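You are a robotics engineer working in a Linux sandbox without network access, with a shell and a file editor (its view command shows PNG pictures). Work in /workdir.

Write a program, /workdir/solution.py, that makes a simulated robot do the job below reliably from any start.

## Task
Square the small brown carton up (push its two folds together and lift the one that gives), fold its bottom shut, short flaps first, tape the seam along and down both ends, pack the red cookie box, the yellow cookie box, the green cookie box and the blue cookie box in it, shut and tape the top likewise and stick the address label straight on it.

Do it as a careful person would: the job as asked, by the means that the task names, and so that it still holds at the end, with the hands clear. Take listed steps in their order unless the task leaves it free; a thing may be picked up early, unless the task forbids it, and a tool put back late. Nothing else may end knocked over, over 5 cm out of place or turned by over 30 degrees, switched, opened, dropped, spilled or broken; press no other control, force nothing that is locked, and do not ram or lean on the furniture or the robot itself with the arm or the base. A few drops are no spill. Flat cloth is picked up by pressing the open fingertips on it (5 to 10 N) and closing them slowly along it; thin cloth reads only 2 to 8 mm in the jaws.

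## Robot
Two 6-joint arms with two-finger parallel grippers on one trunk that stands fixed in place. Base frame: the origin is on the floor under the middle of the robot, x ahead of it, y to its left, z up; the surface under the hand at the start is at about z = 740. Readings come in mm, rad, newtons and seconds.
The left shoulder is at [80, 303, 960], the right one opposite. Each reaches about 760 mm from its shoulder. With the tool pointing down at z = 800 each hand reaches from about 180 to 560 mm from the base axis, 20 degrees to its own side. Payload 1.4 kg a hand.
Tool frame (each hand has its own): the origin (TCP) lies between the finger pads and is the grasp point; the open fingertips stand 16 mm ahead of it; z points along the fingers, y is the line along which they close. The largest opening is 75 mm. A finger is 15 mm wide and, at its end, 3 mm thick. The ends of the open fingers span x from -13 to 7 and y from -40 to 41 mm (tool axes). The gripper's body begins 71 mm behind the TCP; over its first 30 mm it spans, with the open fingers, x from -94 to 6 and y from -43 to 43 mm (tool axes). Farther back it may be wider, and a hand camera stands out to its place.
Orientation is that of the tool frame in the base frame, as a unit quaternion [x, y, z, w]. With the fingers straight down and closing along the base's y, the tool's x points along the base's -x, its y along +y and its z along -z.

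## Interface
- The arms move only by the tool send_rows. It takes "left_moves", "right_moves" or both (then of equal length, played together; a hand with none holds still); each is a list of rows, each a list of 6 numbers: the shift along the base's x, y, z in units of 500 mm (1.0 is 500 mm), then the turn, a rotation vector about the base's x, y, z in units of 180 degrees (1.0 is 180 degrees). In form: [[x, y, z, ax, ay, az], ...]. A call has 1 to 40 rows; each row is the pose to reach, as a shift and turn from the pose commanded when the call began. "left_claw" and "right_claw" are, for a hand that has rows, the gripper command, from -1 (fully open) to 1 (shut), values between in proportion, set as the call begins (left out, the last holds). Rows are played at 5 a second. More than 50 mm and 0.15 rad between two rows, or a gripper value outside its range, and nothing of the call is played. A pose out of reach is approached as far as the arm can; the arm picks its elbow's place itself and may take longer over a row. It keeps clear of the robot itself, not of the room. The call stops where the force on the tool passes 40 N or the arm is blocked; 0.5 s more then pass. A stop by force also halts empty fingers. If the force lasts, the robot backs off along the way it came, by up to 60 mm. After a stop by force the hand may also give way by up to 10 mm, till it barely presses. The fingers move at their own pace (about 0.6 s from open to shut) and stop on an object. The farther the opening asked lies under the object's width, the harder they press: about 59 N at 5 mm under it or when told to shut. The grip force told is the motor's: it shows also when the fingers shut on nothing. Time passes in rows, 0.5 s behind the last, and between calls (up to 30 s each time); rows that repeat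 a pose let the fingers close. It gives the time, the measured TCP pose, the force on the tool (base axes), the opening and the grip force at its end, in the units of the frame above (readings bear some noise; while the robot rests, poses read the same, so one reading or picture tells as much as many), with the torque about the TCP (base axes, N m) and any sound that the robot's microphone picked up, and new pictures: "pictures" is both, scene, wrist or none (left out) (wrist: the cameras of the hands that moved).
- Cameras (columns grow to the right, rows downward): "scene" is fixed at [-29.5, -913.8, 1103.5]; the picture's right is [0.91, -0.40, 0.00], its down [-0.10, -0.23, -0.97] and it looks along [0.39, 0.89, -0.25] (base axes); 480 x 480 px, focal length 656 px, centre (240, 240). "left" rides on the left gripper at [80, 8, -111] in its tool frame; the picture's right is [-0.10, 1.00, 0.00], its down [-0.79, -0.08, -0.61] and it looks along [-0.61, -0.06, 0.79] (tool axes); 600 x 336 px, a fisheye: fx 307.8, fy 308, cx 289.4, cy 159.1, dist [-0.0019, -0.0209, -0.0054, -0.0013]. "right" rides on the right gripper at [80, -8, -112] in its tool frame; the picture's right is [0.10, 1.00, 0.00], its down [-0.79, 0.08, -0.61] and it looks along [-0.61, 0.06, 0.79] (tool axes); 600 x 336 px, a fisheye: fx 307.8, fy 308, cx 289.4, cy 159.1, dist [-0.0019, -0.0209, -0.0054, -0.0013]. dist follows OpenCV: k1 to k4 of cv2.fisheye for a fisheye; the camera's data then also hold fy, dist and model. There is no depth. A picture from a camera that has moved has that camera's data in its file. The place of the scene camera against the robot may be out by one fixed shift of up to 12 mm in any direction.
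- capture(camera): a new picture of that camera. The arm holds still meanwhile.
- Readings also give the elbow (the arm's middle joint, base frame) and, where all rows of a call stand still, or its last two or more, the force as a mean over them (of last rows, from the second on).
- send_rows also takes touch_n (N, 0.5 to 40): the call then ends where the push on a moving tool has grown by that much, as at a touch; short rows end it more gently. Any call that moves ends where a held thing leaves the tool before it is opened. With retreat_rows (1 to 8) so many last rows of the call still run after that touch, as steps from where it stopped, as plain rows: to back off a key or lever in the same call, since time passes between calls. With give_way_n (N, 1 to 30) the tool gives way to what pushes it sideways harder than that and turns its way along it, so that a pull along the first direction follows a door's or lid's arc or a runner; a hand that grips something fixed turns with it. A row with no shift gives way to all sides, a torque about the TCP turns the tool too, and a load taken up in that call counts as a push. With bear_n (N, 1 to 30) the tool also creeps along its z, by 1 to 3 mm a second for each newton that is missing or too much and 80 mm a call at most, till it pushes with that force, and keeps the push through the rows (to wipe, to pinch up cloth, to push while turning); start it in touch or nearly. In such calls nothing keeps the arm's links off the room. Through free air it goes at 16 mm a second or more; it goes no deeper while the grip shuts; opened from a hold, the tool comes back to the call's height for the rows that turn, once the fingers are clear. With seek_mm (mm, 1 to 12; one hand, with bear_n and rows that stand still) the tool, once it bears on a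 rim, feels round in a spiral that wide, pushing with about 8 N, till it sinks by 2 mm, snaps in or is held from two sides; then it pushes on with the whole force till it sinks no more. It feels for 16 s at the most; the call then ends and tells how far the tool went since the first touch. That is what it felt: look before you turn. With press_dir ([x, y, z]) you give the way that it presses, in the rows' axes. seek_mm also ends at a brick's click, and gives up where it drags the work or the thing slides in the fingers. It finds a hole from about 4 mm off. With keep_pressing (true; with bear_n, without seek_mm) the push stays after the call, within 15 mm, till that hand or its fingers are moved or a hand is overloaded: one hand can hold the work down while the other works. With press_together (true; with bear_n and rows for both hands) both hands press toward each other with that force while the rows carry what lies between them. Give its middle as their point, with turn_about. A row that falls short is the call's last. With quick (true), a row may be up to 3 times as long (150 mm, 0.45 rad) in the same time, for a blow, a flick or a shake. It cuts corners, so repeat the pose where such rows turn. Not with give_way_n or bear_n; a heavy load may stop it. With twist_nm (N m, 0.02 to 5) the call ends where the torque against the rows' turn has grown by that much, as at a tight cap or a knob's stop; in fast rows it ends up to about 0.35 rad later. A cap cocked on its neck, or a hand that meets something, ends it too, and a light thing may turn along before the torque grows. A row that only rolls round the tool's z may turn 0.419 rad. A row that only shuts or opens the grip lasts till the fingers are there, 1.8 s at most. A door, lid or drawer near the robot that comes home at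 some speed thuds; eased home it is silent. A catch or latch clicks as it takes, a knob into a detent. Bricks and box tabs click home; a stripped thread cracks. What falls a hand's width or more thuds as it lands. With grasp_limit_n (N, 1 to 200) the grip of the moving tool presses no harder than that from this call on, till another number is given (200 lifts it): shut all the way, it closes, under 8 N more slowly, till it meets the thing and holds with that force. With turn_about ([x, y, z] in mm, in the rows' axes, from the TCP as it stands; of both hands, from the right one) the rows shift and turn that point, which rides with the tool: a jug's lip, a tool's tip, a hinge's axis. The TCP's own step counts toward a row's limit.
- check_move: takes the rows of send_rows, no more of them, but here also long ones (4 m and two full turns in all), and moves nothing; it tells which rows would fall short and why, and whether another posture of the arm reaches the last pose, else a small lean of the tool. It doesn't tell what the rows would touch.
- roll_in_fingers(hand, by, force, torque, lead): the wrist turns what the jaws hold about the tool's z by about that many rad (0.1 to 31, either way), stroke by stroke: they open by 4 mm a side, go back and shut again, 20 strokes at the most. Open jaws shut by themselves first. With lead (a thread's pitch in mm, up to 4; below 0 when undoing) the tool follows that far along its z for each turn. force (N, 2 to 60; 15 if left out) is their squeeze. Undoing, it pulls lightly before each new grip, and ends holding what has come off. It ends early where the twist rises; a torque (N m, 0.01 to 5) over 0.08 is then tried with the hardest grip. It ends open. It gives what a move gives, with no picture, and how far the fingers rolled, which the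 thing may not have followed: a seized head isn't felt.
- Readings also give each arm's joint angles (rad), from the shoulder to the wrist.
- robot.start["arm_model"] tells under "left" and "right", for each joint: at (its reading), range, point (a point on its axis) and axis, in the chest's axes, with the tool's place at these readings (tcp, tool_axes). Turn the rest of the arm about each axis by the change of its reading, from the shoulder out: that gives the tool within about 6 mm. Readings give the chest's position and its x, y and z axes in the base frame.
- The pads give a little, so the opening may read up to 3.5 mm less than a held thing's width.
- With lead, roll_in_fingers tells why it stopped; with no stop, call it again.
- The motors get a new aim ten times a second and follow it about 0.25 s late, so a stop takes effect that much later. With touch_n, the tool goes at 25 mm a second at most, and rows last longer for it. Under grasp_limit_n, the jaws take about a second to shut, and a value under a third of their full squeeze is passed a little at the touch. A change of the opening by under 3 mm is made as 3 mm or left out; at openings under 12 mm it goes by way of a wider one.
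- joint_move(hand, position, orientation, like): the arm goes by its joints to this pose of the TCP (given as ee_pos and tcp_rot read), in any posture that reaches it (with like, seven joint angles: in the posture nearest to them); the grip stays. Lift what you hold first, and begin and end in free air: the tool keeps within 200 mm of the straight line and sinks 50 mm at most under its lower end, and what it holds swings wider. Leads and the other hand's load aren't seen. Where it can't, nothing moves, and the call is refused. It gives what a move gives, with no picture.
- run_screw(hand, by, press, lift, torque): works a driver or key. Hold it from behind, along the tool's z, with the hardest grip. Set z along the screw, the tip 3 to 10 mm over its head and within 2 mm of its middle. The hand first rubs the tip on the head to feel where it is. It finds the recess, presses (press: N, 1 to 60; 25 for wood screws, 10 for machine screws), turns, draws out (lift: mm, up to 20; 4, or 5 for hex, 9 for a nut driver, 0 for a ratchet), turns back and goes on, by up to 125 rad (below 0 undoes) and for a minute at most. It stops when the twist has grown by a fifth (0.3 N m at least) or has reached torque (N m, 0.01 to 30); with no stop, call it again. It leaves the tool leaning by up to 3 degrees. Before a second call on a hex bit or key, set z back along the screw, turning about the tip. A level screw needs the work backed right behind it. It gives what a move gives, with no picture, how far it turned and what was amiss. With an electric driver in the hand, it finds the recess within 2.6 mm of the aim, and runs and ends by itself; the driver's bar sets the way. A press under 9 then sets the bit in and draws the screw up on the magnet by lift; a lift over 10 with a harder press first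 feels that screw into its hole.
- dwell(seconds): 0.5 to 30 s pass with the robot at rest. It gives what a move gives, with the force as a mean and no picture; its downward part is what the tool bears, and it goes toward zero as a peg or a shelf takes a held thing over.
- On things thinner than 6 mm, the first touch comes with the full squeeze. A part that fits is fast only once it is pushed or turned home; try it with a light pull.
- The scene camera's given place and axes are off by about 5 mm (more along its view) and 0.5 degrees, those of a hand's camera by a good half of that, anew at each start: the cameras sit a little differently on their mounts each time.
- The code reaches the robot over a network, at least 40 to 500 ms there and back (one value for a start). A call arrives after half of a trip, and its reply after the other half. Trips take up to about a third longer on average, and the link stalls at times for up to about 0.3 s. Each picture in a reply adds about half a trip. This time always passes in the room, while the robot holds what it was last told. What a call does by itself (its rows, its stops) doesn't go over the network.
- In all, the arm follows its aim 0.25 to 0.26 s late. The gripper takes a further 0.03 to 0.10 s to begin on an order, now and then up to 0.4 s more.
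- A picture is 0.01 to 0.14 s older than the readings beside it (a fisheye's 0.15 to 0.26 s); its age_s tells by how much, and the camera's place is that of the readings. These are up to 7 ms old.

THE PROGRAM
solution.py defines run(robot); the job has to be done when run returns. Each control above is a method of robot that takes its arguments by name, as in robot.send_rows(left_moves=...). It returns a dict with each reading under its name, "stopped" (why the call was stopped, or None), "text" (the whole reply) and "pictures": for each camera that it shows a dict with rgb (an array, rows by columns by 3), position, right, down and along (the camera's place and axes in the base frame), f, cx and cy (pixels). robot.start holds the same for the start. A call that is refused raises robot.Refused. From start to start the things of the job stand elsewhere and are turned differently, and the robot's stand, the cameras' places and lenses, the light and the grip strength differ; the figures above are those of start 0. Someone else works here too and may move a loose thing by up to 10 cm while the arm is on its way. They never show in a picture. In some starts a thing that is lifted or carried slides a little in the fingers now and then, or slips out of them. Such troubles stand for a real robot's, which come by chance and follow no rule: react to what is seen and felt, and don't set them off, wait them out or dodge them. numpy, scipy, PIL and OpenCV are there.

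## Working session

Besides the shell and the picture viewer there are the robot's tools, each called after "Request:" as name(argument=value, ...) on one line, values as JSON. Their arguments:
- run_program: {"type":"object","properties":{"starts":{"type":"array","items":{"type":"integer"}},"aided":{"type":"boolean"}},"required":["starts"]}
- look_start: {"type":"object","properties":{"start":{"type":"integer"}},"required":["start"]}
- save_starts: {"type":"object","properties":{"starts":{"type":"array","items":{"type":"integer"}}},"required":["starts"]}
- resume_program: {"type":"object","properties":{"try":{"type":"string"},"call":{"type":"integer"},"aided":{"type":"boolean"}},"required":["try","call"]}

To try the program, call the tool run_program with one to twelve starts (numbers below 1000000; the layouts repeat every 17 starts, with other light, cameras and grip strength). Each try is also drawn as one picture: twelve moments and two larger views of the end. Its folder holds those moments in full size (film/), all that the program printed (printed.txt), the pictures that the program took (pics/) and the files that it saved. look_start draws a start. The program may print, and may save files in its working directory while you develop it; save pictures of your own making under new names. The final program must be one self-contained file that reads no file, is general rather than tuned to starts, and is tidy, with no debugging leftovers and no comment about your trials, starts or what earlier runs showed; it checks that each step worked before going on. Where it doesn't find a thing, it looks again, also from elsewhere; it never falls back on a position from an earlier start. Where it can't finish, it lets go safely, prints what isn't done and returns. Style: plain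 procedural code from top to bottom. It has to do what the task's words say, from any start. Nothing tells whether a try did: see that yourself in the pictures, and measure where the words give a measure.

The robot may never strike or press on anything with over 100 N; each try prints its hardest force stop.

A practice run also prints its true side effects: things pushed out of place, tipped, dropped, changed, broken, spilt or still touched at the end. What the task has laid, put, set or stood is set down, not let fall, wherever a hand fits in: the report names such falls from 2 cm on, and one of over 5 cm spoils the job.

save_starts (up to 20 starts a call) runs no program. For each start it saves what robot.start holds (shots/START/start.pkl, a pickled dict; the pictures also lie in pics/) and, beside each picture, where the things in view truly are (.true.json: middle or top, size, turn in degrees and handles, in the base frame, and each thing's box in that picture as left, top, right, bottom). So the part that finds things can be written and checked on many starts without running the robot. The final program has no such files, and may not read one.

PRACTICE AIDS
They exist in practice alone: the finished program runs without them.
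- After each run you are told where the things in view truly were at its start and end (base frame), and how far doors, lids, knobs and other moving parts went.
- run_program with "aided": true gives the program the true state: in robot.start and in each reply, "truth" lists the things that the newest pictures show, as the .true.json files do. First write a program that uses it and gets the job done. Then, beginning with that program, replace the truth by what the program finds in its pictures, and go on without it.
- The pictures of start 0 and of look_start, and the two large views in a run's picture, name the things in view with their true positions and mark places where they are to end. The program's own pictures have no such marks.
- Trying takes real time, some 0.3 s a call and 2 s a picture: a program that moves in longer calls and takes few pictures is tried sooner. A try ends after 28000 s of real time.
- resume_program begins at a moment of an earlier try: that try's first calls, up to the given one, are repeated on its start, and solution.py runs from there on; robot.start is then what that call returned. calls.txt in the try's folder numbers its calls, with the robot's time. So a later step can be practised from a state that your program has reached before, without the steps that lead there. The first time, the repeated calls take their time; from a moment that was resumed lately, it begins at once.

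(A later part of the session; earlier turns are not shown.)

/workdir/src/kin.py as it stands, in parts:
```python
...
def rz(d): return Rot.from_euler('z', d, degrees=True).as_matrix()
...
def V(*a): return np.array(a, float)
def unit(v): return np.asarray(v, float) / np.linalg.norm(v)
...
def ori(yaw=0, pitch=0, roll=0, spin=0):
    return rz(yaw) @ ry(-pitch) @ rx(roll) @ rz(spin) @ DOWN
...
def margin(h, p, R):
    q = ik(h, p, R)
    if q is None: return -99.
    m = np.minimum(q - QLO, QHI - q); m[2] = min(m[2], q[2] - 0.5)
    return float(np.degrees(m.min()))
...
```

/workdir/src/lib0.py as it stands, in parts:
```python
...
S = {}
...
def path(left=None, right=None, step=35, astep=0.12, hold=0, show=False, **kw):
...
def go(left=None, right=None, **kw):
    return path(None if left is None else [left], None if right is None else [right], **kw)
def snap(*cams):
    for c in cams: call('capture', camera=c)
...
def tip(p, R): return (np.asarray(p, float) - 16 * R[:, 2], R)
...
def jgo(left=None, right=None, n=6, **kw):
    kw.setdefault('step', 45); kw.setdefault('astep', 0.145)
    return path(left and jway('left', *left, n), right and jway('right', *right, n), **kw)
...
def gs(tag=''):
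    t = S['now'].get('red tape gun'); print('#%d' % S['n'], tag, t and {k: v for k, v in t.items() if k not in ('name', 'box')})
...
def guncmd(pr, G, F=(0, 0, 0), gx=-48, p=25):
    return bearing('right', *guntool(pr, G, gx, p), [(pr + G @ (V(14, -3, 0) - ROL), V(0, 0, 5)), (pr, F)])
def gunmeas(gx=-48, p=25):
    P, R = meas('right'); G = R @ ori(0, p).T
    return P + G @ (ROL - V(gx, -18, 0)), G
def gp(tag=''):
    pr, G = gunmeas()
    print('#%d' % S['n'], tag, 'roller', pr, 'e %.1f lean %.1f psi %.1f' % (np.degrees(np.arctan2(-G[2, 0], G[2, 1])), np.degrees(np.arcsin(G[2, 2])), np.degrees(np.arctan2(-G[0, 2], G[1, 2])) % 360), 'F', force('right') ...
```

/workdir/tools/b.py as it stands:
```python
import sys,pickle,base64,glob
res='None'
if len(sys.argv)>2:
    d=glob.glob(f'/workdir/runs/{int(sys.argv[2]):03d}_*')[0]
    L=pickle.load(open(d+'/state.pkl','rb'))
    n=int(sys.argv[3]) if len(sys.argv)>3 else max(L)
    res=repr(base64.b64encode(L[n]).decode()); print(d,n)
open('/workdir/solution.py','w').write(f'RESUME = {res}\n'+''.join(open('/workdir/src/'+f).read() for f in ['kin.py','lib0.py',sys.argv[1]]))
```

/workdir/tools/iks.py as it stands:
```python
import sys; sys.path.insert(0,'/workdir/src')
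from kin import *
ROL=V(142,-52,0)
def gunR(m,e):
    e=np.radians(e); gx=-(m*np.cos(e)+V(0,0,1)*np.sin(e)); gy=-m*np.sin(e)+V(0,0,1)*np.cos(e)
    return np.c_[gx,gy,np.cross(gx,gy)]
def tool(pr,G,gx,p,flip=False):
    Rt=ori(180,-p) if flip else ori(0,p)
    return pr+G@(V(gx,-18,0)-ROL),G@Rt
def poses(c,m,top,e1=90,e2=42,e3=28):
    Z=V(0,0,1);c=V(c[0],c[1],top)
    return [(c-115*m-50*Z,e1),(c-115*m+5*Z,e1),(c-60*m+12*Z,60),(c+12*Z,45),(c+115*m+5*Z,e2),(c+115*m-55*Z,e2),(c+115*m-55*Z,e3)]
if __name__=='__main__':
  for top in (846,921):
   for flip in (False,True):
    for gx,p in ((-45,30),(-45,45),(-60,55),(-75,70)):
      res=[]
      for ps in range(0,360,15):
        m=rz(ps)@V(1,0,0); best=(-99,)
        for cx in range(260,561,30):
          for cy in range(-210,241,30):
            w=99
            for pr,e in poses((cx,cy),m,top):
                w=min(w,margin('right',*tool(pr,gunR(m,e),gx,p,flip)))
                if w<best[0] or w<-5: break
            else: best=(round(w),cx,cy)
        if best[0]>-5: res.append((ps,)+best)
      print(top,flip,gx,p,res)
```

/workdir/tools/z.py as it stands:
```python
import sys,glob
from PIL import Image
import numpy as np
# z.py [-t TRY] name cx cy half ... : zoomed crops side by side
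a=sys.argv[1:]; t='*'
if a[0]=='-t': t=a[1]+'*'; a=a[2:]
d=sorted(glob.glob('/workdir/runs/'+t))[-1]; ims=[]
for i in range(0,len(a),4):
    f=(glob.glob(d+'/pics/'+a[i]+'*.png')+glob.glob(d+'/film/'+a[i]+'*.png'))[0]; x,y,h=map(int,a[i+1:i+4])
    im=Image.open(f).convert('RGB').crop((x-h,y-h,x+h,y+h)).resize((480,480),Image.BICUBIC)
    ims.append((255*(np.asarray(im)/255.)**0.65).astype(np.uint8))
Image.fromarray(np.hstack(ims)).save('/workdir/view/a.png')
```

Request:
resume_program(try="015_start0", call=22, aided=true)

```text
start 0: the program ran to its end; ended at 58 s after 10 calls; force stops 0; side effects: post carton left is still touched; tape gun is still touched; picture: runs/016_start0/film.png
truly, at the start (base frame, mm): small brown carton middle [350.0, 84.0, 741.0], turned -99.0 degrees; red cookie box middle [305.0, 311.0, 759.0], turned -77.0 degrees; small brown carton inside top [306.0, 91.0, 818.0], turned -99.0 degrees; yellow cookie box middle [413.0, 425.0, 759.0], turned -144.0 degrees; green cookie box middle [437.0, 292.0, 759.0], turned -54.0 degrees; blue cookie box middle [534.0, 454.0, 759.0], turned 179.0 degrees; address label middle [371.0, -434.0, 815.0], turned -90.0 degrees; small brown carton back bottom flap middle [239.0, -50.0, 750.0], turned to 0.0 degrees (shut 90.0, open 0.0); small brown carton back wall middle [326.0, -64.0, 750.0], turned to 178.0 degrees (shut 90.0, open 0.0); small brown carton right wall middle [322.0, -89.0, 744.0], turned to 2.0 degrees (shut 90.0, open 0.0); small brown carton front bottom flap middle [263.0, 98.0, 741.0], turned to 0.0 degrees (shut 90.0, open 0.0); small brown carton left bottom flap middle [271.0, 122.0, 748.0], turned to 0.0 degrees (shut 90.0, open 0.0);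 small brown carton left wall middle [354.0, 108.0, 748.0], turned to 2.0 degrees (shut 90.0, open 0.0); small brown carton back top flap middle [413.0, -78.0, 750.0], turned to 0.0 degrees (shut 90.0, open 0.0); small brown carton right top flap middle [405.0, -103.0, 744.0], turned to -0.0 degrees (shut 90.0, open 0.0); small brown carton front top flap middle [437.0, 70.0, 741.0], turned to 0.0 degrees (shut 90.0, open 0.0)
truly, at the end (base frame, mm): small brown carton middle [350.0, 83.0, 741.0], turned -99.0 degrees; red cookie box middle [305.0, 311.0, 759.0], turned -77.0 degrees; small brown carton inside top [306.0, 91.0, 818.0], turned -99.0 degrees; yellow cookie box middle [413.0, 425.0, 759.0], turned -144.0 degrees; green cookie box middle [437.0, 292.0, 759.0], turned -54.0 degrees; blue cookie box middle [534.0, 454.0, 759.0], turned 179.0 degrees; address label middle [371.0, -434.0, 815.0], turned -90.0 degrees; small brown carton left wall middle [354.0, 108.0, 747.0], turned to 2.0 degrees (shut 90.0, open 0.0); red tape gun middle [265.0, -61.0, 895.0], turned 24.0 degrees; small brown carton left bottom flap middle [271.0, 122.0, 747.0], turned to 0.0 degrees (shut 90.0, open 0.0); small brown carton left top flap middle [438.0, 95.0, 747.0], turned to 0.0 degrees (shut 90.0, open 0.0); small brown carton front bottom flap middle [263.0, 98.0, 741.0], turned to 0.0 degrees (shut 90.0, open 0.0); small brown carton front top flap middle [437.0, 69.0, 741.0], turned to 0.0 degrees (shut 90.0, open 0.0); small brown carton back bottom flap middle [239.0, -50.0, 750.0], turned to 0.0 degrees (shut 90.0, open 0.0); small brown carton right bottom flap middle [238.0, -75.0, 744.0], turned to -0.0 degrees (shut 90.0, open 0.0); small brown carton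 back wall middle [326.0, -64.0, 750.0], turned to 178.0 degrees (shut 90.0, open 0.0)
truly, parts that move: small brown carton back bottom flap turns from 90 (shut) to 0 (open) degrees: 0 at the start, 0 to 0 on the way, 0 at the end; small brown carton back wall turns from 90 (shut) to 0 (open) degrees: 178 at the start, 178 to 178 on the way, 178 at the end; small brown carton right wall turns from 90 (shut) to 0 (open) degrees: 2 at the start, 2 to 2 on the way, 2 at the end; small brown carton front bottom flap turns from 90 (shut) to 0 (open) degrees: 0 at the start, 0 to 0 on the way, 0 at the end; small brown carton left bottom flap turns from 90 (shut) to 0 (open) degrees: 0 at the start, 0 to 0 on the way, 0 at the end; small brown carton left wall turns from 90 (shut) to 0 (open) degrees: 2 at the start, 2 to 2 on the way, 2 at the end; small brown carton back top flap turns from 90 (shut) to 0 (open) degrees: 0 at the start, 0 to 0.6 on the way, 0.6 at the end; small brown carton right top flap turns from 90 (shut) to 0 (open) degrees: -0 at the start, -0 to -0 on the way, -0 at the end
#25  roller [440.7 -29.5 744.7] e 51.6 lean 1.6 psi 198.5 F [ 0.8 -1.2  7.7]
#27 10 roller [438.6 -30.1 743.6] e 49.9 lean 1.9 psi 198.7 F [3.  1.1 5.6]
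#28 20 roller [430.1 -33.5 743.1] e 50.0 lean 2.0 psi 198.8 F [1.4 0.7 6. ]
#29 40 roller [413.8 -40.8 743.8] e 49.3 lean 2.6 psi 198.9 F [1.2 0.1 7.3]
#30 80 roller [381.2 -55.5 744.6] e 48.8 lean 3.2 psi 198.8 F [1.2 1.2 4.9]
#31 130 roller [334.2 -73.2 746.2] e 48.7 lean 3.6 psi 198.8 F [1.3 0.6 6.2]
#32  {'centre': [265.0, -61.0, 895.0], 'size': [307.0, 125.0, 58.0], 'yaw': 24.0, 'tilt': 90, 'foot_top_z': [746.0, 1043.0], 'handles': [[190.0, -95.0, 943.0]]}
ight_grasp_force: 59.2
right_joint angles: [0.183, 0.103, 0.0, 2.688, -0.028, 0.414, 1.192]
right_elbow: [106.0, -291.1, 1223.1]
right joints allow a turn about the tool's z of: [0.698, -3.665]
chest position: [-0.3, -0.0, 959.9]
chest axes: [[1.0, 0.0, 0.0003], [0.0, 1.0, 0.0], [-0.0003, 0.0, 1.0]]
calls 32
```

```bash
cd /workdir && python3 tools/v.py -s 1.4 -2 -1
```

```text
/workdir/runs/016_start0 ['031_scene', '036_scene', '043_scene'] (1344, 672)
```

View /workdir/view/a.png

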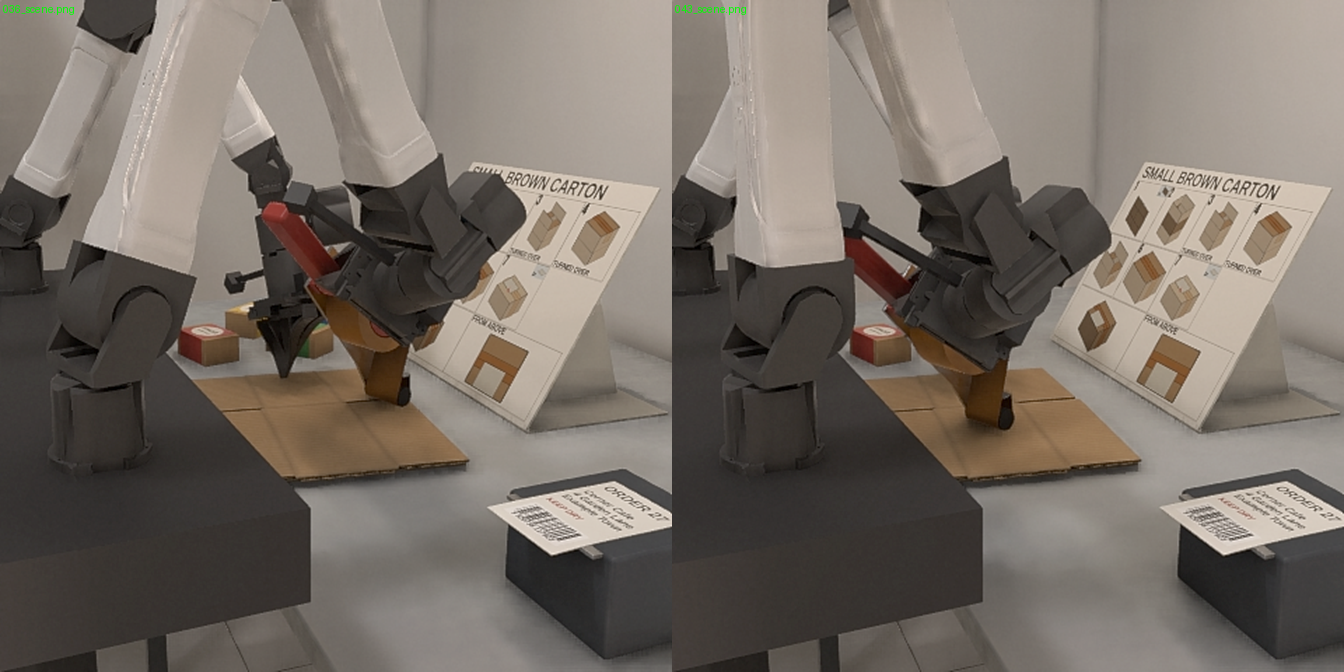

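```bash
cd /workdir && cat > /tmp/s.py <<'E'
import sys; sys.path.insert(0,'/workdir/tools')
from iks import *
for e in (90,110,135):
    res=[]
    for ps in range(120,271,10):
        m=rz(ps)@V(1,0,0); best=(-99,)
        for cx in range(260,441,30):
          for cy in range(-150,31,30):
            w=min(margin('right',*tool(V(cx,cy,760)+m*d,gunR(m,e),-48,25)) for d in (0,40))
            if w>best[0]: best=(round(w),cx,cy)
        if best[0]>-5: res.append((ps,)+best)
    print(e,res)
E
python3 /tmp/s.py
```

```text
90 [(170, 17, 260, -150), (180, 23, 440, -120), (190, 26, 260, -150), (200, 24, 290, -90), (210, 24, 290, -30), (220, 24, 260, 30), (230, 1, 260, 30)]
110 [(160, 1, 260, -150), (170, 21, 260, -150), (180, 24, 260, -150), (190, 23, 290, -90), (200, 22, 260, -30), (210, 18, 260, 30)]
135 [(160, 11, 260, -150), (170, 16, 260, -150), (180, 14, 260, -90), (190, 8, 260, -30), (200, -2, 260, 30)]
```

```bash
cd /workdir && cat > src/p1.py <<'E'
def te():
    t=S['now'].get('red tape gun')
    if not t: return ''
    d=V(*t['handles'][0])-V(*t['centre']); m=gunmeas()[1]; m=V(m[1,2],-m[0,2],0)*-1
    return 'true e %.1f op %.1f'%(np.degrees(np.arctan2(d[2],d@unit(m)))+9.8,S['last']['right_opening'])
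def main():
    m=rz(182)@V(1,0,0)
    pr,G=gunmeas()
    go(right=guncmd(pr+Z*40,gunR(m,55)),step=20); gp(te())
    for e,F in ((75,10),(100,10),(120,8),(140,8)):
        G=gunR(m,e); p0=V(325,-110,753)
        jgo(right=guncmd(p0+Z*40,G),step=30,hold=1); gp(te())
        go(right=guncmd(p0,G,-F*Z),step=10,hold=3); gp(te())
        for d in (25,50):
            go(right=guncmd(p0+m*d,G,-F*Z),step=5,hold=1); gp(d)
        snap('scene')
        go(right=guncmd(p0+m*50+Z*40,G),step=10,hold=1); gp('up')
    snap('scene')
E
python3 tools/b.py p1.py 16 32
```

```text
/workdir/runs/016_start0 32
```

Request:
resume_program(try="016_start0", call=32, aided=true)

```text
start 0: the program ran to its end; ended at 103 s after 26 calls; force stops 0; side effects: post carton left is still touched; tape gun is still touched; picture: runs/017_start0/film.png
truly, at the start (base frame, mm): small brown carton middle [350.0, 84.0, 741.0], turned -99.0 degrees; red cookie box middle [305.0, 311.0, 759.0], turned -77.0 degrees; small brown carton inside top [306.0, 91.0, 818.0], turned -99.0 degrees; yellow cookie box middle [413.0, 425.0, 759.0], turned -144.0 degrees; green cookie box middle [437.0, 292.0, 759.0], turned -54.0 degrees; blue cookie box middle [534.0, 454.0, 759.0], turned 179.0 degrees; address label middle [371.0, -434.0, 815.0], turned -90.0 degrees; small brown carton back bottom flap middle [239.0, -50.0, 750.0], turned to 0.0 degrees (shut 90.0, open 0.0); small brown carton back wall middle [326.0, -64.0, 750.0], turned to 178.0 degrees (shut 90.0, open 0.0); small brown carton right wall middle [322.0, -89.0, 744.0], turned to 2.0 degrees (shut 90.0, open 0.0); small brown carton front bottom flap middle [263.0, 98.0, 741.0], turned to 0.0 degrees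 (shut 90.0, open 0.0); small brown carton left bottom flap middle [271.0, 122.0, 748.0], turned to 0.0 degrees (shut 90.0, open 0.0); small brown carton left wall middle [354.0, 108.0, 748.0], turned to 2.0 degrees (shut 90.0, open 0.0); small brown carton back top flap middle [413.0, -78.0, 750.0], turned to 0.0 degrees (shut 90.0, open 0.0); small brown carton right top flap middle [405.0, -103.0, 744.0], turned to -0.0 degrees (shut 90.0, open 0.0); small brown carton front top flap middle [437.0, 70.0, 741.0], turned to 0.0 degrees (shut 90.0, open 0.0)
truly, at the end (base frame, mm): small brown carton middle [351.0, 83.0, 741.0], turned -100.0 degrees; red cookie box middle [305.0, 311.0, 759.0], turned -77.0 degrees; small brown carton inside top [307.0, 91.0, 818.0], turned -100.0 degrees; yellow cookie box middle [413.0, 425.0, 759.0], turned -144.0 degrees; green cookie box middle [437.0, 292.0, 759.0], turned -54.0 degrees; blue cookie box middle [534.0, 454.0, 759.0], turned 179.0 degrees; address label middle [371.0, -434.0, 815.0], turned -90.0 degrees; small brown carton left wall middle [355.0, 108.0, 747.0], turned to 2.0 degrees (shut 90.0, open 0.0); red tape gun middle [417.0, -79.0, 842.0], turned 167.0 degrees; small brown carton left bottom flap middle [272.0, 122.0, 747.0], turned to 0.0 degrees (shut 90.0, open 0.0); small brown carton left top flap middle [438.0, 93.0, 747.0], turned to 0.0 degrees (shut 90.0, open 0.0); small brown carton front bottom flap middle [264.0, 98.0, 742.0], turned to 0.0 degrees (shut 90.0, open 0.0); small brown carton front top flap middle [438.0, 68.0, 741.0], turned to 0.0 degrees (shut 90.0, open 0.0); small brown carton back top flap middle [412.0, -80.0, 750.0], turned to 0.5 degrees (shut 90.0, open 0.0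); small brown carton right top flap middle [405.0, -104.0, 744.0], turned to -0.1 degrees (shut 90.0, open 0.0); small brown carton back wall middle [326.0, -65.0, 750.0], turned to 178.0 degrees (shut 90.0, open 0.0)
truly, parts that move: small brown carton back bottom flap turns from 90 (shut) to 0 (open) degrees: 0 at the start, 0 to 0 on the way, 0 at the end; small brown carton back wall turns from 90 (shut) to 0 (open) degrees: 178 at the start, 178 to 178 on the way, 178 at the end; small brown carton right wall turns from 90 (shut) to 0 (open) degrees: 2 at the start, 2 to 2 on the way, 2 at the end; small brown carton front bottom flap turns from 90 (shut) to 0 (open) degrees: 0 at the start, 0 to 0 on the way, 0 at the end; small brown carton left bottom flap turns from 90 (shut) to 0 (open) degrees: 0 at the start, 0 to 0 on the way, 0 at the end; small brown carton left wall turns from 90 (shut) to 0 (open) degrees: 2 at the start, 2 to 2.1 on the way, 2 at the end; small brown carton back top flap turns from 90 (shut) to 0 (open) degrees: 0 at the start, 0 to 0.6 on the way, 0.5 at the end; small brown carton right top flap turns from 90 (shut) to 0 (open) degrees: -0 at the start, -0.1 to -0 on the way, -0.1 at the end
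 [ 308.7 -114.5  759.8] e 68.3 lean 1.0 psi 182.3 F [ 1.2 -0.3  4.9]
#39 up roller [ 270.2 -112.8  788.6] e 76.1 lean 0.1 psi 181.8 F [-1.1 -0.3 -5.5]
#40 true e 106.6 op 21.8 roller [ 320.  -109.9  796.4] e 100.4 lean 0.4 psi 182.2 F [-2.9  0.7 -4.5]
#41 true e 108.5 op 21.8 roller [338.6 -95.6 775. ] e 97.4 lean -3.7 psi 181.8 F [-0.5 -1.4 11. ]
#42 25 roller [335.2 -90.5 772.5] e 93.2 lean -5.3 psi 182.3 F [ 1.9 -0.5 10.9]
#43 50 roller [324.  -91.1 771.2] e 89.9 lean -5.4 psi 183.0 F [ 3.2 -0.3 10. ]
#45 up roller [ 269.8 -109.4  793.5] e 101.1 lean -0.9 psi 182.0 F [-0.4 -0.4 -5.9]
#46 true e 86.4 op 21.8 roller [ 322.  -107.9  800.8] e 120.0 lean -0.3 psi 182.1 F [-2.8  0.3 -4.2]
#47 true e 83.3 op 21.8 roller [324.5 -95.4 783.1] e 122.0 lean -3.0 psi 180.0 F [-0.2 -0.6  7.6]
#48 25 roller [303.5 -88.9 782.1] e 122.7 lean -4.9 psi 178.7 F [ 1.8 -0.3  6.8]
#49 50 roller [279.4 -88.8 781.6] e 122.4 lean -5.3 psi 178.5 F [ 1.1 -0.3  7.4]
#51 up roller [ 273.5 -105.9  794.9] e 121.0 lean -1.3 psi 181.1 F [ 0.1  0.2 -5. ]
!! margin right -23.265881278997558 [0.1 1.3 0.8 1.9 0.4 1.6]
#52 r at [ 451.4 -104.1  928.8] err [-47.   -1.6  17.6] [ -1.8 -13.1   1.6] F [-2.9  0.9 -3.3] op 21.8
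     right hand out of reach, approached as far as the arm can: row 3 (row 3: joint 4 at its end (1 is at the shoulder); short by 6.0 mm and 0.017 rad)
#52 true e 77.6 op 21.8 roller [ 306.8 -107.   801. ] e 128.4 lean -0.2 psi 181.3 F [-2.9  0.9 -3.3]
!! margin right -8.360795183144344 [0.1 1.4 0.7 1.7 0.5 1.5]
#53 r at [ 471.6 -103.3  902.9] err [-25.    1.7  64.6] [ 0.7  7.6 -4.9] F [-2.5  0.2  1.1] op 21.8
     right hand out of reach, approached as far as the arm can: row 6 (row 6: joint 4 at its end (1 is at the shoulder); short by 10.0 mm and 0.017 rad)
#53 true e 70.8 op 21.8 roller [ 314.4 -101.4  790.9] e 134.4 lean -1.1 psi 180.1 F [-2.5  0.2  1.1]
!! margin right -3.0714351692149995 [0.1 1.1 1.2 1.6 0.4 1.6]
#54 25 roller [337.2 -80.2 785.2] e 133.9 lean -7.0 psi 177.1 F [-3.6  0.  13.6]
#55 50 roller [324.4 -69.7 781.2] e 133.1 lean -9.4 psi 175.2 F [ 3.4 -1.3 12. ]
!! margin right -8.176546090693384 [0.1 1.  1.3 1.7 0.4 1.6]
#57 r at [ 459.3 -101.2  898.4] err [ 10.8   3.  -10. ] [ 2.7 -6.7 -1.7] F [ 2.5 -0.3  0.3] op 21.8
     right hand out of reach, approached as far as the arm can: row 7 (row 7: joint 4 at its end (1 is at the shoulder); short by 10.0 mm and 0.035 rad)
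#57 up roller [301.1 -86.8 788.8] e 135.1 lean -5.0 psi 178.2 F [ 2.5 -0.3  0.3]
calls 58
```

```bash
cd /workdir && python3 tools/v.py -s 1.1 -5 -4 -3 -2 -1
```

```text
/workdir/runs/017_start0 ['045_scene', '052_scene', '059_scene', '066_scene', '074_scene', '076_scene'] (1584, 1056)
```

View /workdir/view/a.png

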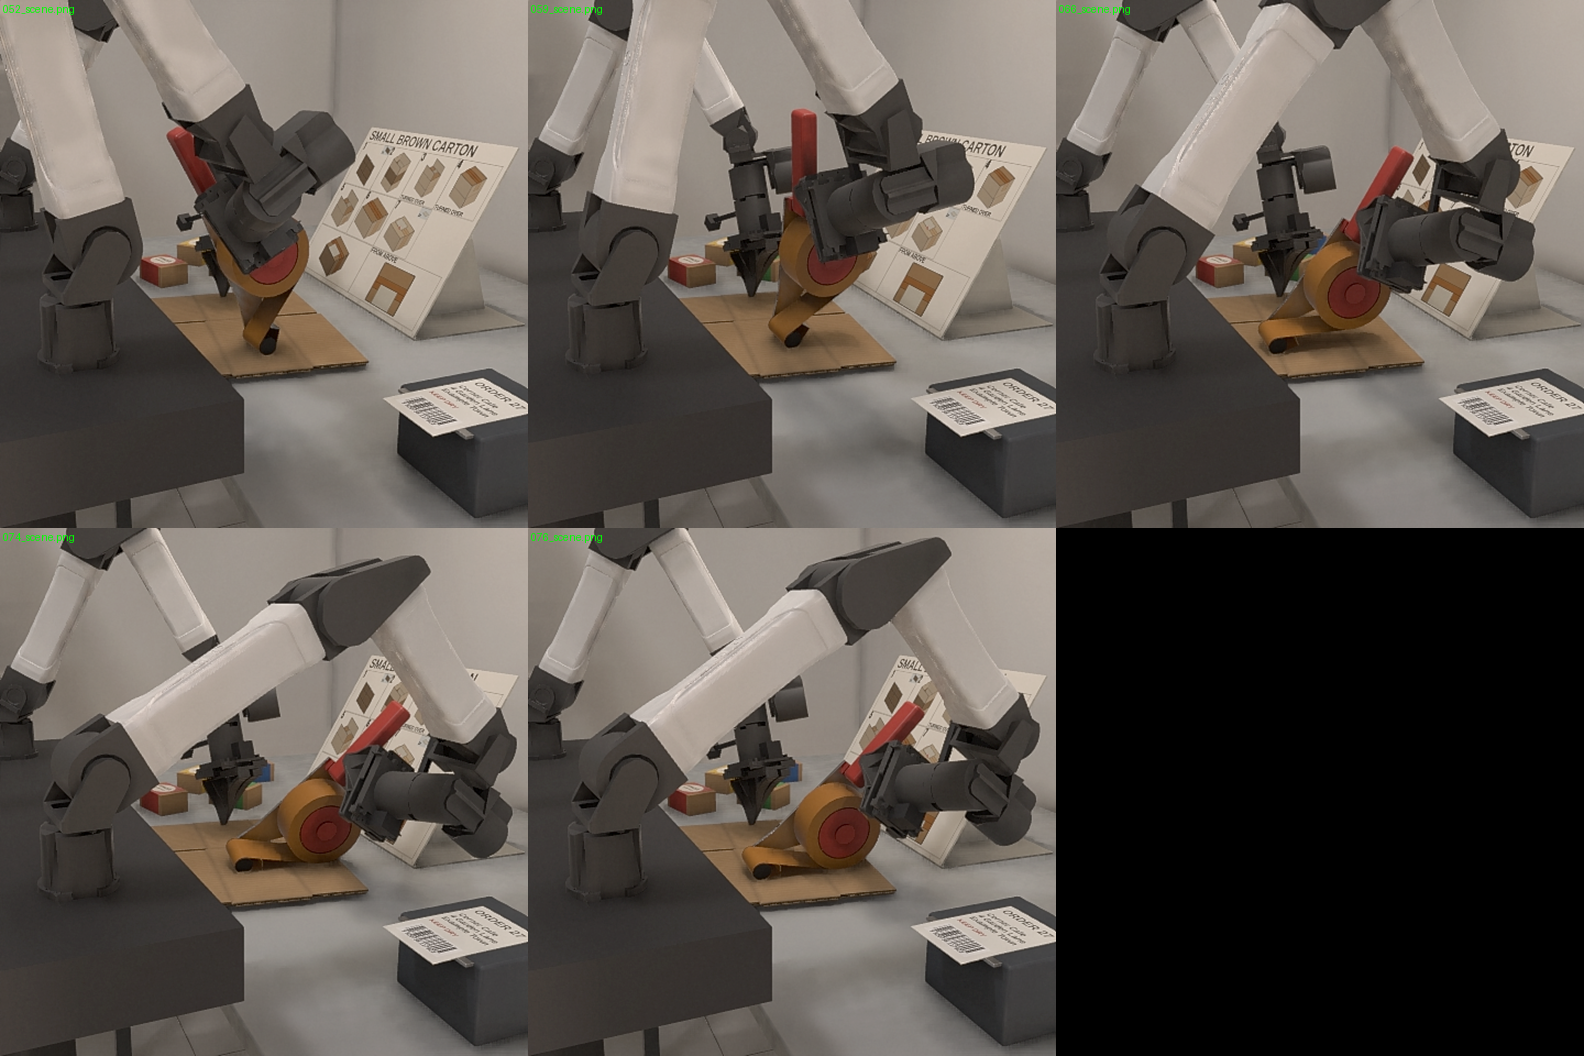

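```bash
cd /workdir && python3 tools/z.py 066_scene 230 300 50 074_scene 245 295 50 076_scene 235 295 50; head -12 runs/017_start0/printed.txt
```

```text
#33 true e 151.4 op 21.8 roller [334.1 -66.4 791.6] e 55.3 lean -0.7 psi 182.7 F [ 1.7 -1.7 -3. ]
#34 true e 131.6 op 21.8 roller [ 319.3 -107.6  792.3] e 75.6 lean -0.3 psi 181.7 F [-3.4  0.3 -4.4]
#35 true e 135.5 op 21.8 roller [ 341.6 -108.7  761.6] e 71.6 lean 0.1 psi 182.3 F [-0.7 -0.2  6. ]
#36 25 roller [ 329.2 -110.8  760. ] e 69.2 lean 0.4 psi 182.6 F [ 2.4 -0.8  4. ]
#37 50 roller [ 308.7 -114.5  759.8] e 68.3 lean 1.0 psi 182.3 F [ 1.2 -0.3  4.9]
#39 up roller [ 270.2 -112.8  788.6] e 76.1 lean 0.1 psi 181.8 F [-1.1 -0.3 -5.5]
#40 true e 106.6 op 21.8 roller [ 320.  -109.9  796.4] e 100.4 lean 0.4 psi 182.2 F [-2.9  0.7 -4.5]
#41 true e 108.5 op 21.8 roller [338.6 -95.6 775. ] e 97.4 lean -3.7 psi 181.8 F [-0.5 -1.4 11. ]
#42 25 roller [335.2 -90.5 772.5] e 93.2 lean -5.3 psi 182.3 F [ 1.9 -0.5 10.9]
#43 50 roller [324.  -91.1 771.2] e 89.9 lean -5.4 psi 183.0 F [ 3.2 -0.3 10. ]
#45 up roller [ 269.8 -109.4  793.5] e 101.1 lean -0.9 psi 182.0 F [-0.4 -0.4 -5.9]
#46 true e 86.4 op 21.8 roller [ 322.  -107.9  800.8] e 120.0 lean -0.3 psi 182.1 F [-2.8  0.3 -4.2]
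```

View /workdir/view/a.png

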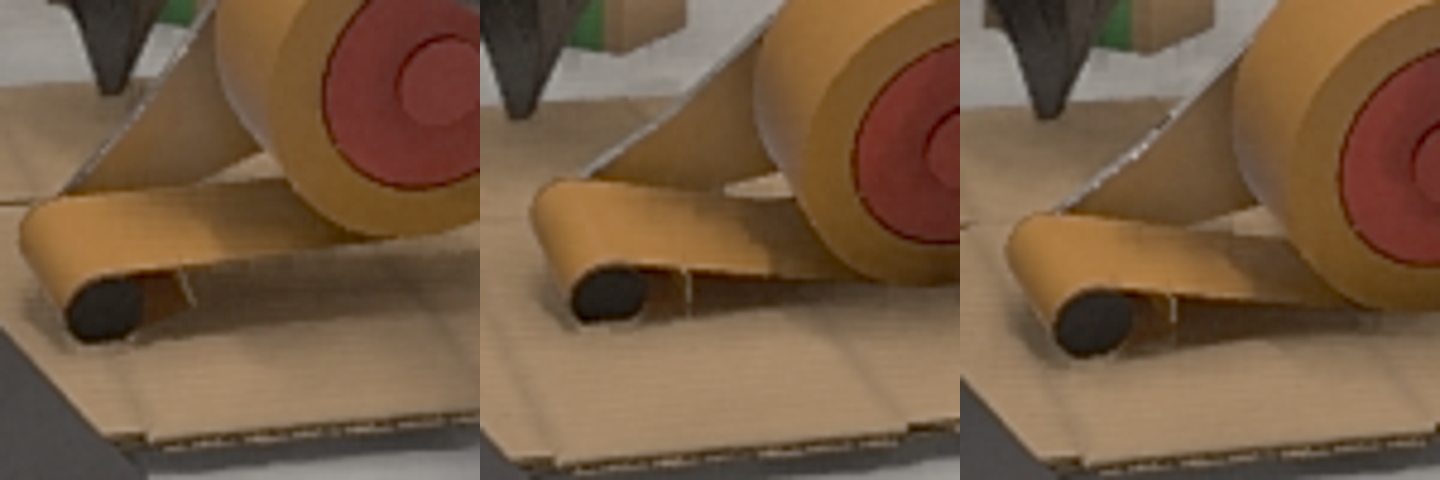

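```bash
cd /workdir && cat > src/p1.py <<'E'
def main():
    m=rz(200)@V(1,0,0); G=gunR(m,55); p0=V(380,0,850)
    jgo(right=guncmd(p0,G),hold=2); gp(); gs()
    t=S['now']['red tape gun']; c=V(*t['centre']); Gt=gunR(m,49)
    tail=c+Gt@V(142,-34,0); print(tail)
    RL=ori(-62,62); side=np.cross(Z,m)*-1
    jgo(left=tip(tail-m*40+side*90+Z*40,RL),left_claw=1,hold=1,pictures='both',show=True)
    go(left=tip(tail-m*30,RL),hold=2,pictures='both',show=True)
    go(left=tip(tail+m*22,RL),step=5,hold=4,pictures='both',show=True); gp()
    go(left=tip(tail-m*50,RL),step=8,hold=2,pictures='both',show=True); gp()
E
python3 tools/b.py p1.py 14 8
```

```text
/workdir/runs/014_start0 8
```

Request:
resume_program(try="014_start0", call=8, aided=true)

```text
start 0: the program ran to its end; ended at 35 s after 5 calls; force stops 0; side effects: tape gun is still touched; picture: runs/018_start0/film.png
truly, at the start (base frame, mm): small brown carton middle [350.0, 84.0, 741.0], turned -99.0 degrees; red cookie box middle [305.0, 311.0, 759.0], turned -77.0 degrees; small brown carton inside top [306.0, 91.0, 818.0], turned -99.0 degrees; yellow cookie box middle [413.0, 425.0, 759.0], turned -144.0 degrees; green cookie box middle [437.0, 292.0, 759.0], turned -54.0 degrees; blue cookie box middle [534.0, 454.0, 759.0], turned 179.0 degrees; address label middle [371.0, -434.0, 815.0], turned -90.0 degrees; small brown carton back bottom flap middle [239.0, -50.0, 750.0], turned to 0.0 degrees (shut 90.0, open 0.0); small brown carton back wall middle [326.0, -64.0, 750.0], turned to 178.0 degrees (shut 90.0, open 0.0); small brown carton right wall middle [322.0, -89.0, 744.0], turned to 2.0 degrees (shut 90.0, open 0.0); small brown carton front bottom flap middle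 [263.0, 98.0, 741.0], turned to 0.0 degrees (shut 90.0, open 0.0); small brown carton left bottom flap middle [271.0, 122.0, 748.0], turned to 0.0 degrees (shut 90.0, open 0.0); small brown carton left wall middle [354.0, 108.0, 748.0], turned to 2.0 degrees (shut 90.0, open 0.0); small brown carton back top flap middle [413.0, -78.0, 750.0], turned to 0.0 degrees (shut 90.0, open 0.0); small brown carton right top flap middle [405.0, -103.0, 744.0], turned to -0.0 degrees (shut 90.0, open 0.0); small brown carton front top flap middle [437.0, 70.0, 741.0], turned to 0.0 degrees (shut 90.0, open 0.0)
truly, at the end (base frame, mm): red cookie box middle [305.0, 311.0, 759.0], turned -77.0 degrees; small brown carton inside top [306.0, 91.0, 818.0], turned -99.0 degrees; yellow cookie box middle [413.0, 425.0, 759.0], turned -144.0 degrees; green cookie box middle [437.0, 292.0, 759.0], turned -54.0 degrees; blue cookie box middle [534.0, 454.0, 759.0], turned 179.0 degrees; address label middle [371.0, -434.0, 815.0], turned -90.0 degrees; red tape gun middle [336.0, -1.0, 1000.0], turned 22.0 degrees; small brown carton left top flap middle [437.0, 95.0, 748.0], turned to 0.0 degrees (shut 90.0, open 0.0); small brown carton front top flap middle [437.0, 70.0, 741.0], turned to 0.0 degrees (shut 90.0, open 0.0); small brown carton left wall middle [354.0, 108.0, 748.0], turned to 2.0 degrees (shut 90.0, open 0.0); small brown carton back top flap middle [413.0, -78.0, 750.0], turned to 0.0 degrees (shut 90.0, open 0.0); small brown carton back wall middle [326.0, -64.0, 750.0], turned to 178.0 degrees (shut 90.0, open 0.0); small brown carton right top flap middle [405.0, -103.0, 744.0], turned to -0.0 degrees (shut 90.0, open 0.0); small brown carton left bottom flap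 middle [271.0, 122.0, 748.0], turned to 0.0 degrees (shut 90.0, open 0.0); small brown carton front bottom flap middle [263.0, 98.0, 741.0], turned to 0.0 degrees (shut 90.0, open 0.0); carton leaflet middle [651.0, 85.0, 873.0], turned -93.0 degrees
truly, parts that move: small brown carton back bottom flap turns from 90 (shut) to 0 (open) degrees: 0 at the start, 0 to 0 on the way, 0 at the end; small brown carton back wall turns from 90 (shut) to 0 (open) degrees: 178 at the start, 178 to 178 on the way, 178 at the end; small brown carton right wall turns from 90 (shut) to 0 (open) degrees: 2 at the start, 2 to 2 on the way, 2 at the end; small brown carton front bottom flap turns from 90 (shut) to 0 (open) degrees: 0 at the start, 0 to 0 on the way, 0 at the end; small brown carton left bottom flap turns from 90 (shut) to 0 (open) degrees: 0 at the start, 0 to 0 on the way, 0 at the end; small brown carton left wall turns from 90 (shut) to 0 (open) degrees: 2 at the start, 2 to 2 on the way, 2 at the end; small brown carton back top flap turns from 90 (shut) to 0 (open) degrees: 0 at the start, 0 to 0 on the way, 0 at the end; small brown carton right top flap turns from 90 (shut) to 0 (open) degrees: -0 at the start, -0 to -0 on the way, -0 at the end
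#9  roller [380.2   0.9 850.8] e 55.4 lean -0.4 psi 200.3 F [ 1.   0.4 -4.4]
#9  {'centre': [332.0, 3.0, 1004.0], 'size': [307.0, 125.0, 58.0], 'yaw': 25.0, 'tilt': 93, 'foot_top_z': [846.0, 1163.0], 'handles': [[265.0, -27.0, 1064.0]]}
[395.4  26.1 874.5]
#10 l at [396.3 140.2 919.6] err [ 0.7  3.4 -2.4] [0.4 0.7 0.7] F [ 1.5  0.5 -0.2] op 0.0
#11 l at [414.5  54.3 881.9] err [-2.5  5.5 -0.1] [0.2 0.5 0. ] F [-2.   1.9 -0.1] op 0.0
#12 l at [392.3  57.9 873.5] err [24.2 26.9 -8.5] [2.2 1.  8.5] F [ 6.9  7.3 -2.7] op 0.0
#12  roller [355.2  -1.1 845.9] e 59.8 lean -2.2 psi 200.9 F [-1.6 -7.2 -2.1]
#13 l at [431.9  56.2 881.7] err [-3.9  0.5 -0.3] [0.1 0.2 0.1] F [-2.8  0.7 -0.6] op 0.0
#13  roller [382.7  -5.7 846.8] e 55.9 lean 0.5 psi 199.1 F [ 1.1 -1.3 -4.4]
calls 13
```

```bash
cd /workdir && python3 tools/v.py -s 1 -c 4 -4 -3 -2 -1
```

```text
/workdir/runs/018_start0 ['012_right', '012_scene', '014_left', '014_scene', '015_left', '015_scene', '016_left', '016_scene', '017_left', '017_scene'] (2160, 480)
```

View /workdir/view/a.png

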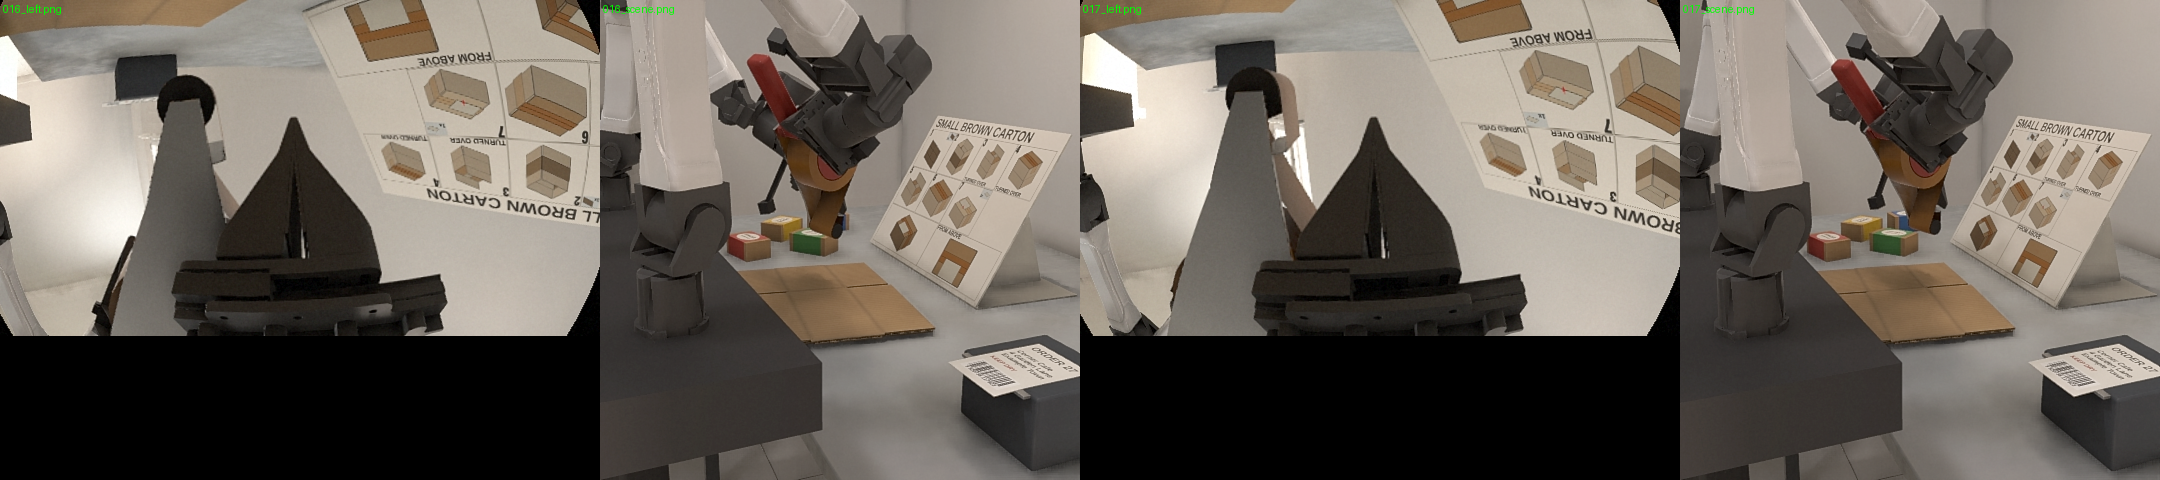

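```bash
cd /workdir && cat > src/p1.py <<'E'
def main():
    m=rz(200)@V(1,0,0); G=gunR(m,55); p0=V(330,20,850)
    go(left=(S['cmd']['left'][0]+V(0,50,10),S['cmd']['left'][1]))
    jgo(right=guncmd(p0,G),hold=2); gp(); gs()
    t=S['now']['red tape gun']; c=V(*t['centre']); Gt=gunR(m,49)
    tail=c+Gt@V(142,-34,0); print(tail)
    RL=ori(-100,60)
    jgo(left=tip(tail-m*30-RL[:,2]*30,RL),left_claw=1,hold=1,show=True)
    go(left=tip(tail-m*15,RL),hold=2,pictures='wrist',show=True)
    go(left=tip(tail+m*35,RL),step=5,hold=4,pictures='wrist',show=True); gp()
    go(left=tip(tail-m*40,RL),step=8,hold=2,pictures='wrist',show=True); gp()
E
python3 tools/b.py p1.py 18 13
```

```text
/workdir/runs/018_start0 13
```

Request:
resume_program(try="018_start0", call=13, aided=true)

```text
start 0: the program ran to its end; ended at 48 s after 6 calls; force stops 0; side effects: tape gun is still touched; picture: runs/019_start0/film.png
truly, at the start (base frame, mm): small brown carton middle [350.0, 84.0, 741.0], turned -99.0 degrees; red cookie box middle [305.0, 311.0, 759.0], turned -77.0 degrees; small brown carton inside top [306.0, 91.0, 818.0], turned -99.0 degrees; yellow cookie box middle [413.0, 425.0, 759.0], turned -144.0 degrees; green cookie box middle [437.0, 292.0, 759.0], turned -54.0 degrees; blue cookie box middle [534.0, 454.0, 759.0], turned 179.0 degrees; address label middle [371.0, -434.0, 815.0], turned -90.0 degrees; small brown carton back bottom flap middle [239.0, -50.0, 750.0], turned to 0.0 degrees (shut 90.0, open 0.0); small brown carton back wall middle [326.0, -64.0, 750.0], turned to 178.0 degrees (shut 90.0, open 0.0); small brown carton right wall middle [322.0, -89.0, 744.0], turned to 2.0 degrees (shut 90.0, open 0.0); small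 brown carton front bottom flap middle [263.0, 98.0, 741.0], turned to 0.0 degrees (shut 90.0, open 0.0); small brown carton left bottom flap middle [271.0, 122.0, 748.0], turned to 0.0 degrees (shut 90.0, open 0.0); small brown carton left wall middle [354.0, 108.0, 748.0], turned to 2.0 degrees (shut 90.0, open 0.0); small brown carton back top flap middle [413.0, -78.0, 750.0], turned to 0.0 degrees (shut 90.0, open 0.0); small brown carton right top flap middle [405.0, -103.0, 744.0], turned to -0.0 degrees (shut 90.0, open 0.0); small brown carton front top flap middle [437.0, 70.0, 741.0], turned to 0.0 degrees (shut 90.0, open 0.0)
truly, at the end (base frame, mm): red cookie box middle [305.0, 311.0, 759.0], turned -77.0 degrees; small brown carton inside top [306.0, 91.0, 818.0], turned -99.0 degrees; yellow cookie box middle [413.0, 425.0, 759.0], turned -144.0 degrees; green cookie box middle [437.0, 292.0, 759.0], turned -54.0 degrees; blue cookie box middle [534.0, 454.0, 759.0], turned 179.0 degrees; address label middle [371.0, -434.0, 815.0], turned -90.0 degrees; red tape gun middle [278.0, 17.0, 1005.0], turned 18.0 degrees; small brown carton left wall middle [354.0, 108.0, 748.0], turned to 2.0 degrees (shut 90.0, open 0.0); small brown carton left top flap middle [437.0, 95.0, 748.0], turned to 0.0 degrees (shut 90.0, open 0.0); small brown carton front top flap middle [437.0, 70.0, 741.0], turned to 0.0 degrees (shut 90.0, open 0.0); small brown carton left bottom flap middle [271.0, 122.0, 748.0], turned to 0.0 degrees (shut 90.0, open 0.0); small brown carton front bottom flap middle [263.0, 98.0, 741.0], turned to 0.0 degrees (shut 90.0, open 0.0); small brown carton back wall middle [326.0, -64.0, 750.0], turned to 178.0 degrees (shut 90.0, open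 0.0); small brown carton back top flap middle [413.0, -78.0, 750.0], turned to 0.0 degrees (shut 90.0, open 0.0); small brown carton right wall middle [322.0, -89.0, 744.0], turned to 2.0 degrees (shut 90.0, open 0.0); small brown carton right top flap middle [405.0, -103.0, 744.0], turned to -0.0 degrees (shut 90.0, open 0.0)
truly, parts that move: small brown carton back bottom flap turns from 90 (shut) to 0 (open) degrees: 0 at the start, 0 to 0 on the way, 0 at the end; small brown carton back wall turns from 90 (shut) to 0 (open) degrees: 178 at the start, 178 to 178 on the way, 178 at the end; small brown carton right wall turns from 90 (shut) to 0 (open) degrees: 2 at the start, 2 to 2 on the way, 2 at the end; small brown carton front bottom flap turns from 90 (shut) to 0 (open) degrees: 0 at the start, 0 to 0 on the way, 0 at the end; small brown carton left bottom flap turns from 90 (shut) to 0 (open) degrees: 0 at the start, 0 to 0 on the way, 0 at the end; small brown carton left wall turns from 90 (shut) to 0 (open) degrees: 2 at the start, 2 to 2 on the way, 2 at the end; small brown carton back top flap turns from 90 (shut) to 0 (open) degrees: 0 at the start, 0 to 0 on the way, 0 at the end; small brown carton right top flap turns from 90 (shut) to 0 (open) degrees: -0 at the start, -0 to -0 on the way, -0 at the end
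#15  roller [327.4  22.9 853.1] e 55.5 lean -1.0 psi 201.0 F [ 2.1 -1.2 -2.6]
#15  {'centre': [279.0, 23.0, 1009.0], 'size': [307.0, 125.0, 58.0], 'yaw': 27.0, 'tilt': 94, 'foot_top_z': [850.0, 1168.0], 'handles': [[212.0, -9.0, 1069.0]]}
[342.4  46.1 879.5]
#16 l at [375.6  95.5 901.7] err [-1.9 -0.1 -0.8] [ 0.5 -0.  -0.2] F [-1.7 -0.8 -0.1] op 0.0
#17 l at [364.5  72.4 884.1] err [ 5.6  7.5 -3.4] [0.1 0.6 1. ] F [ 3.2  4.  -1.1] op 0.0
#18 l at [334.2  67.9 878.3] err [22.3 20.1 -9.2] [ 2.7 -0.1  5.2] F [ 8.1 10.  -2.2] op 0.0
#18  roller [302.8  21.7 847.8] e 59.1 lean -2.7 psi 202.5 F [-4.  -8.  -2.4]
#19 l at [380.2  72.8 887.6] err [-2.2 -0.6  0.1] [ 0.4 -0.3 -0.2] F [-2.9 -1.7  0.7] op 0.0
#19  roller [323.   20.3 849.4] e 56.3 lean -1.1 psi 200.6 F [ 0.3 -0.9 -3.1]
calls 19
```

```bash
cd /workdir && python3 tools/v.py -s 1 -c 4 -3 -2 -1
```

```text
/workdir/runs/019_start0 ['021_left', '021_scene', '026_left', '027_left', '028_left'] (1800, 336)
```

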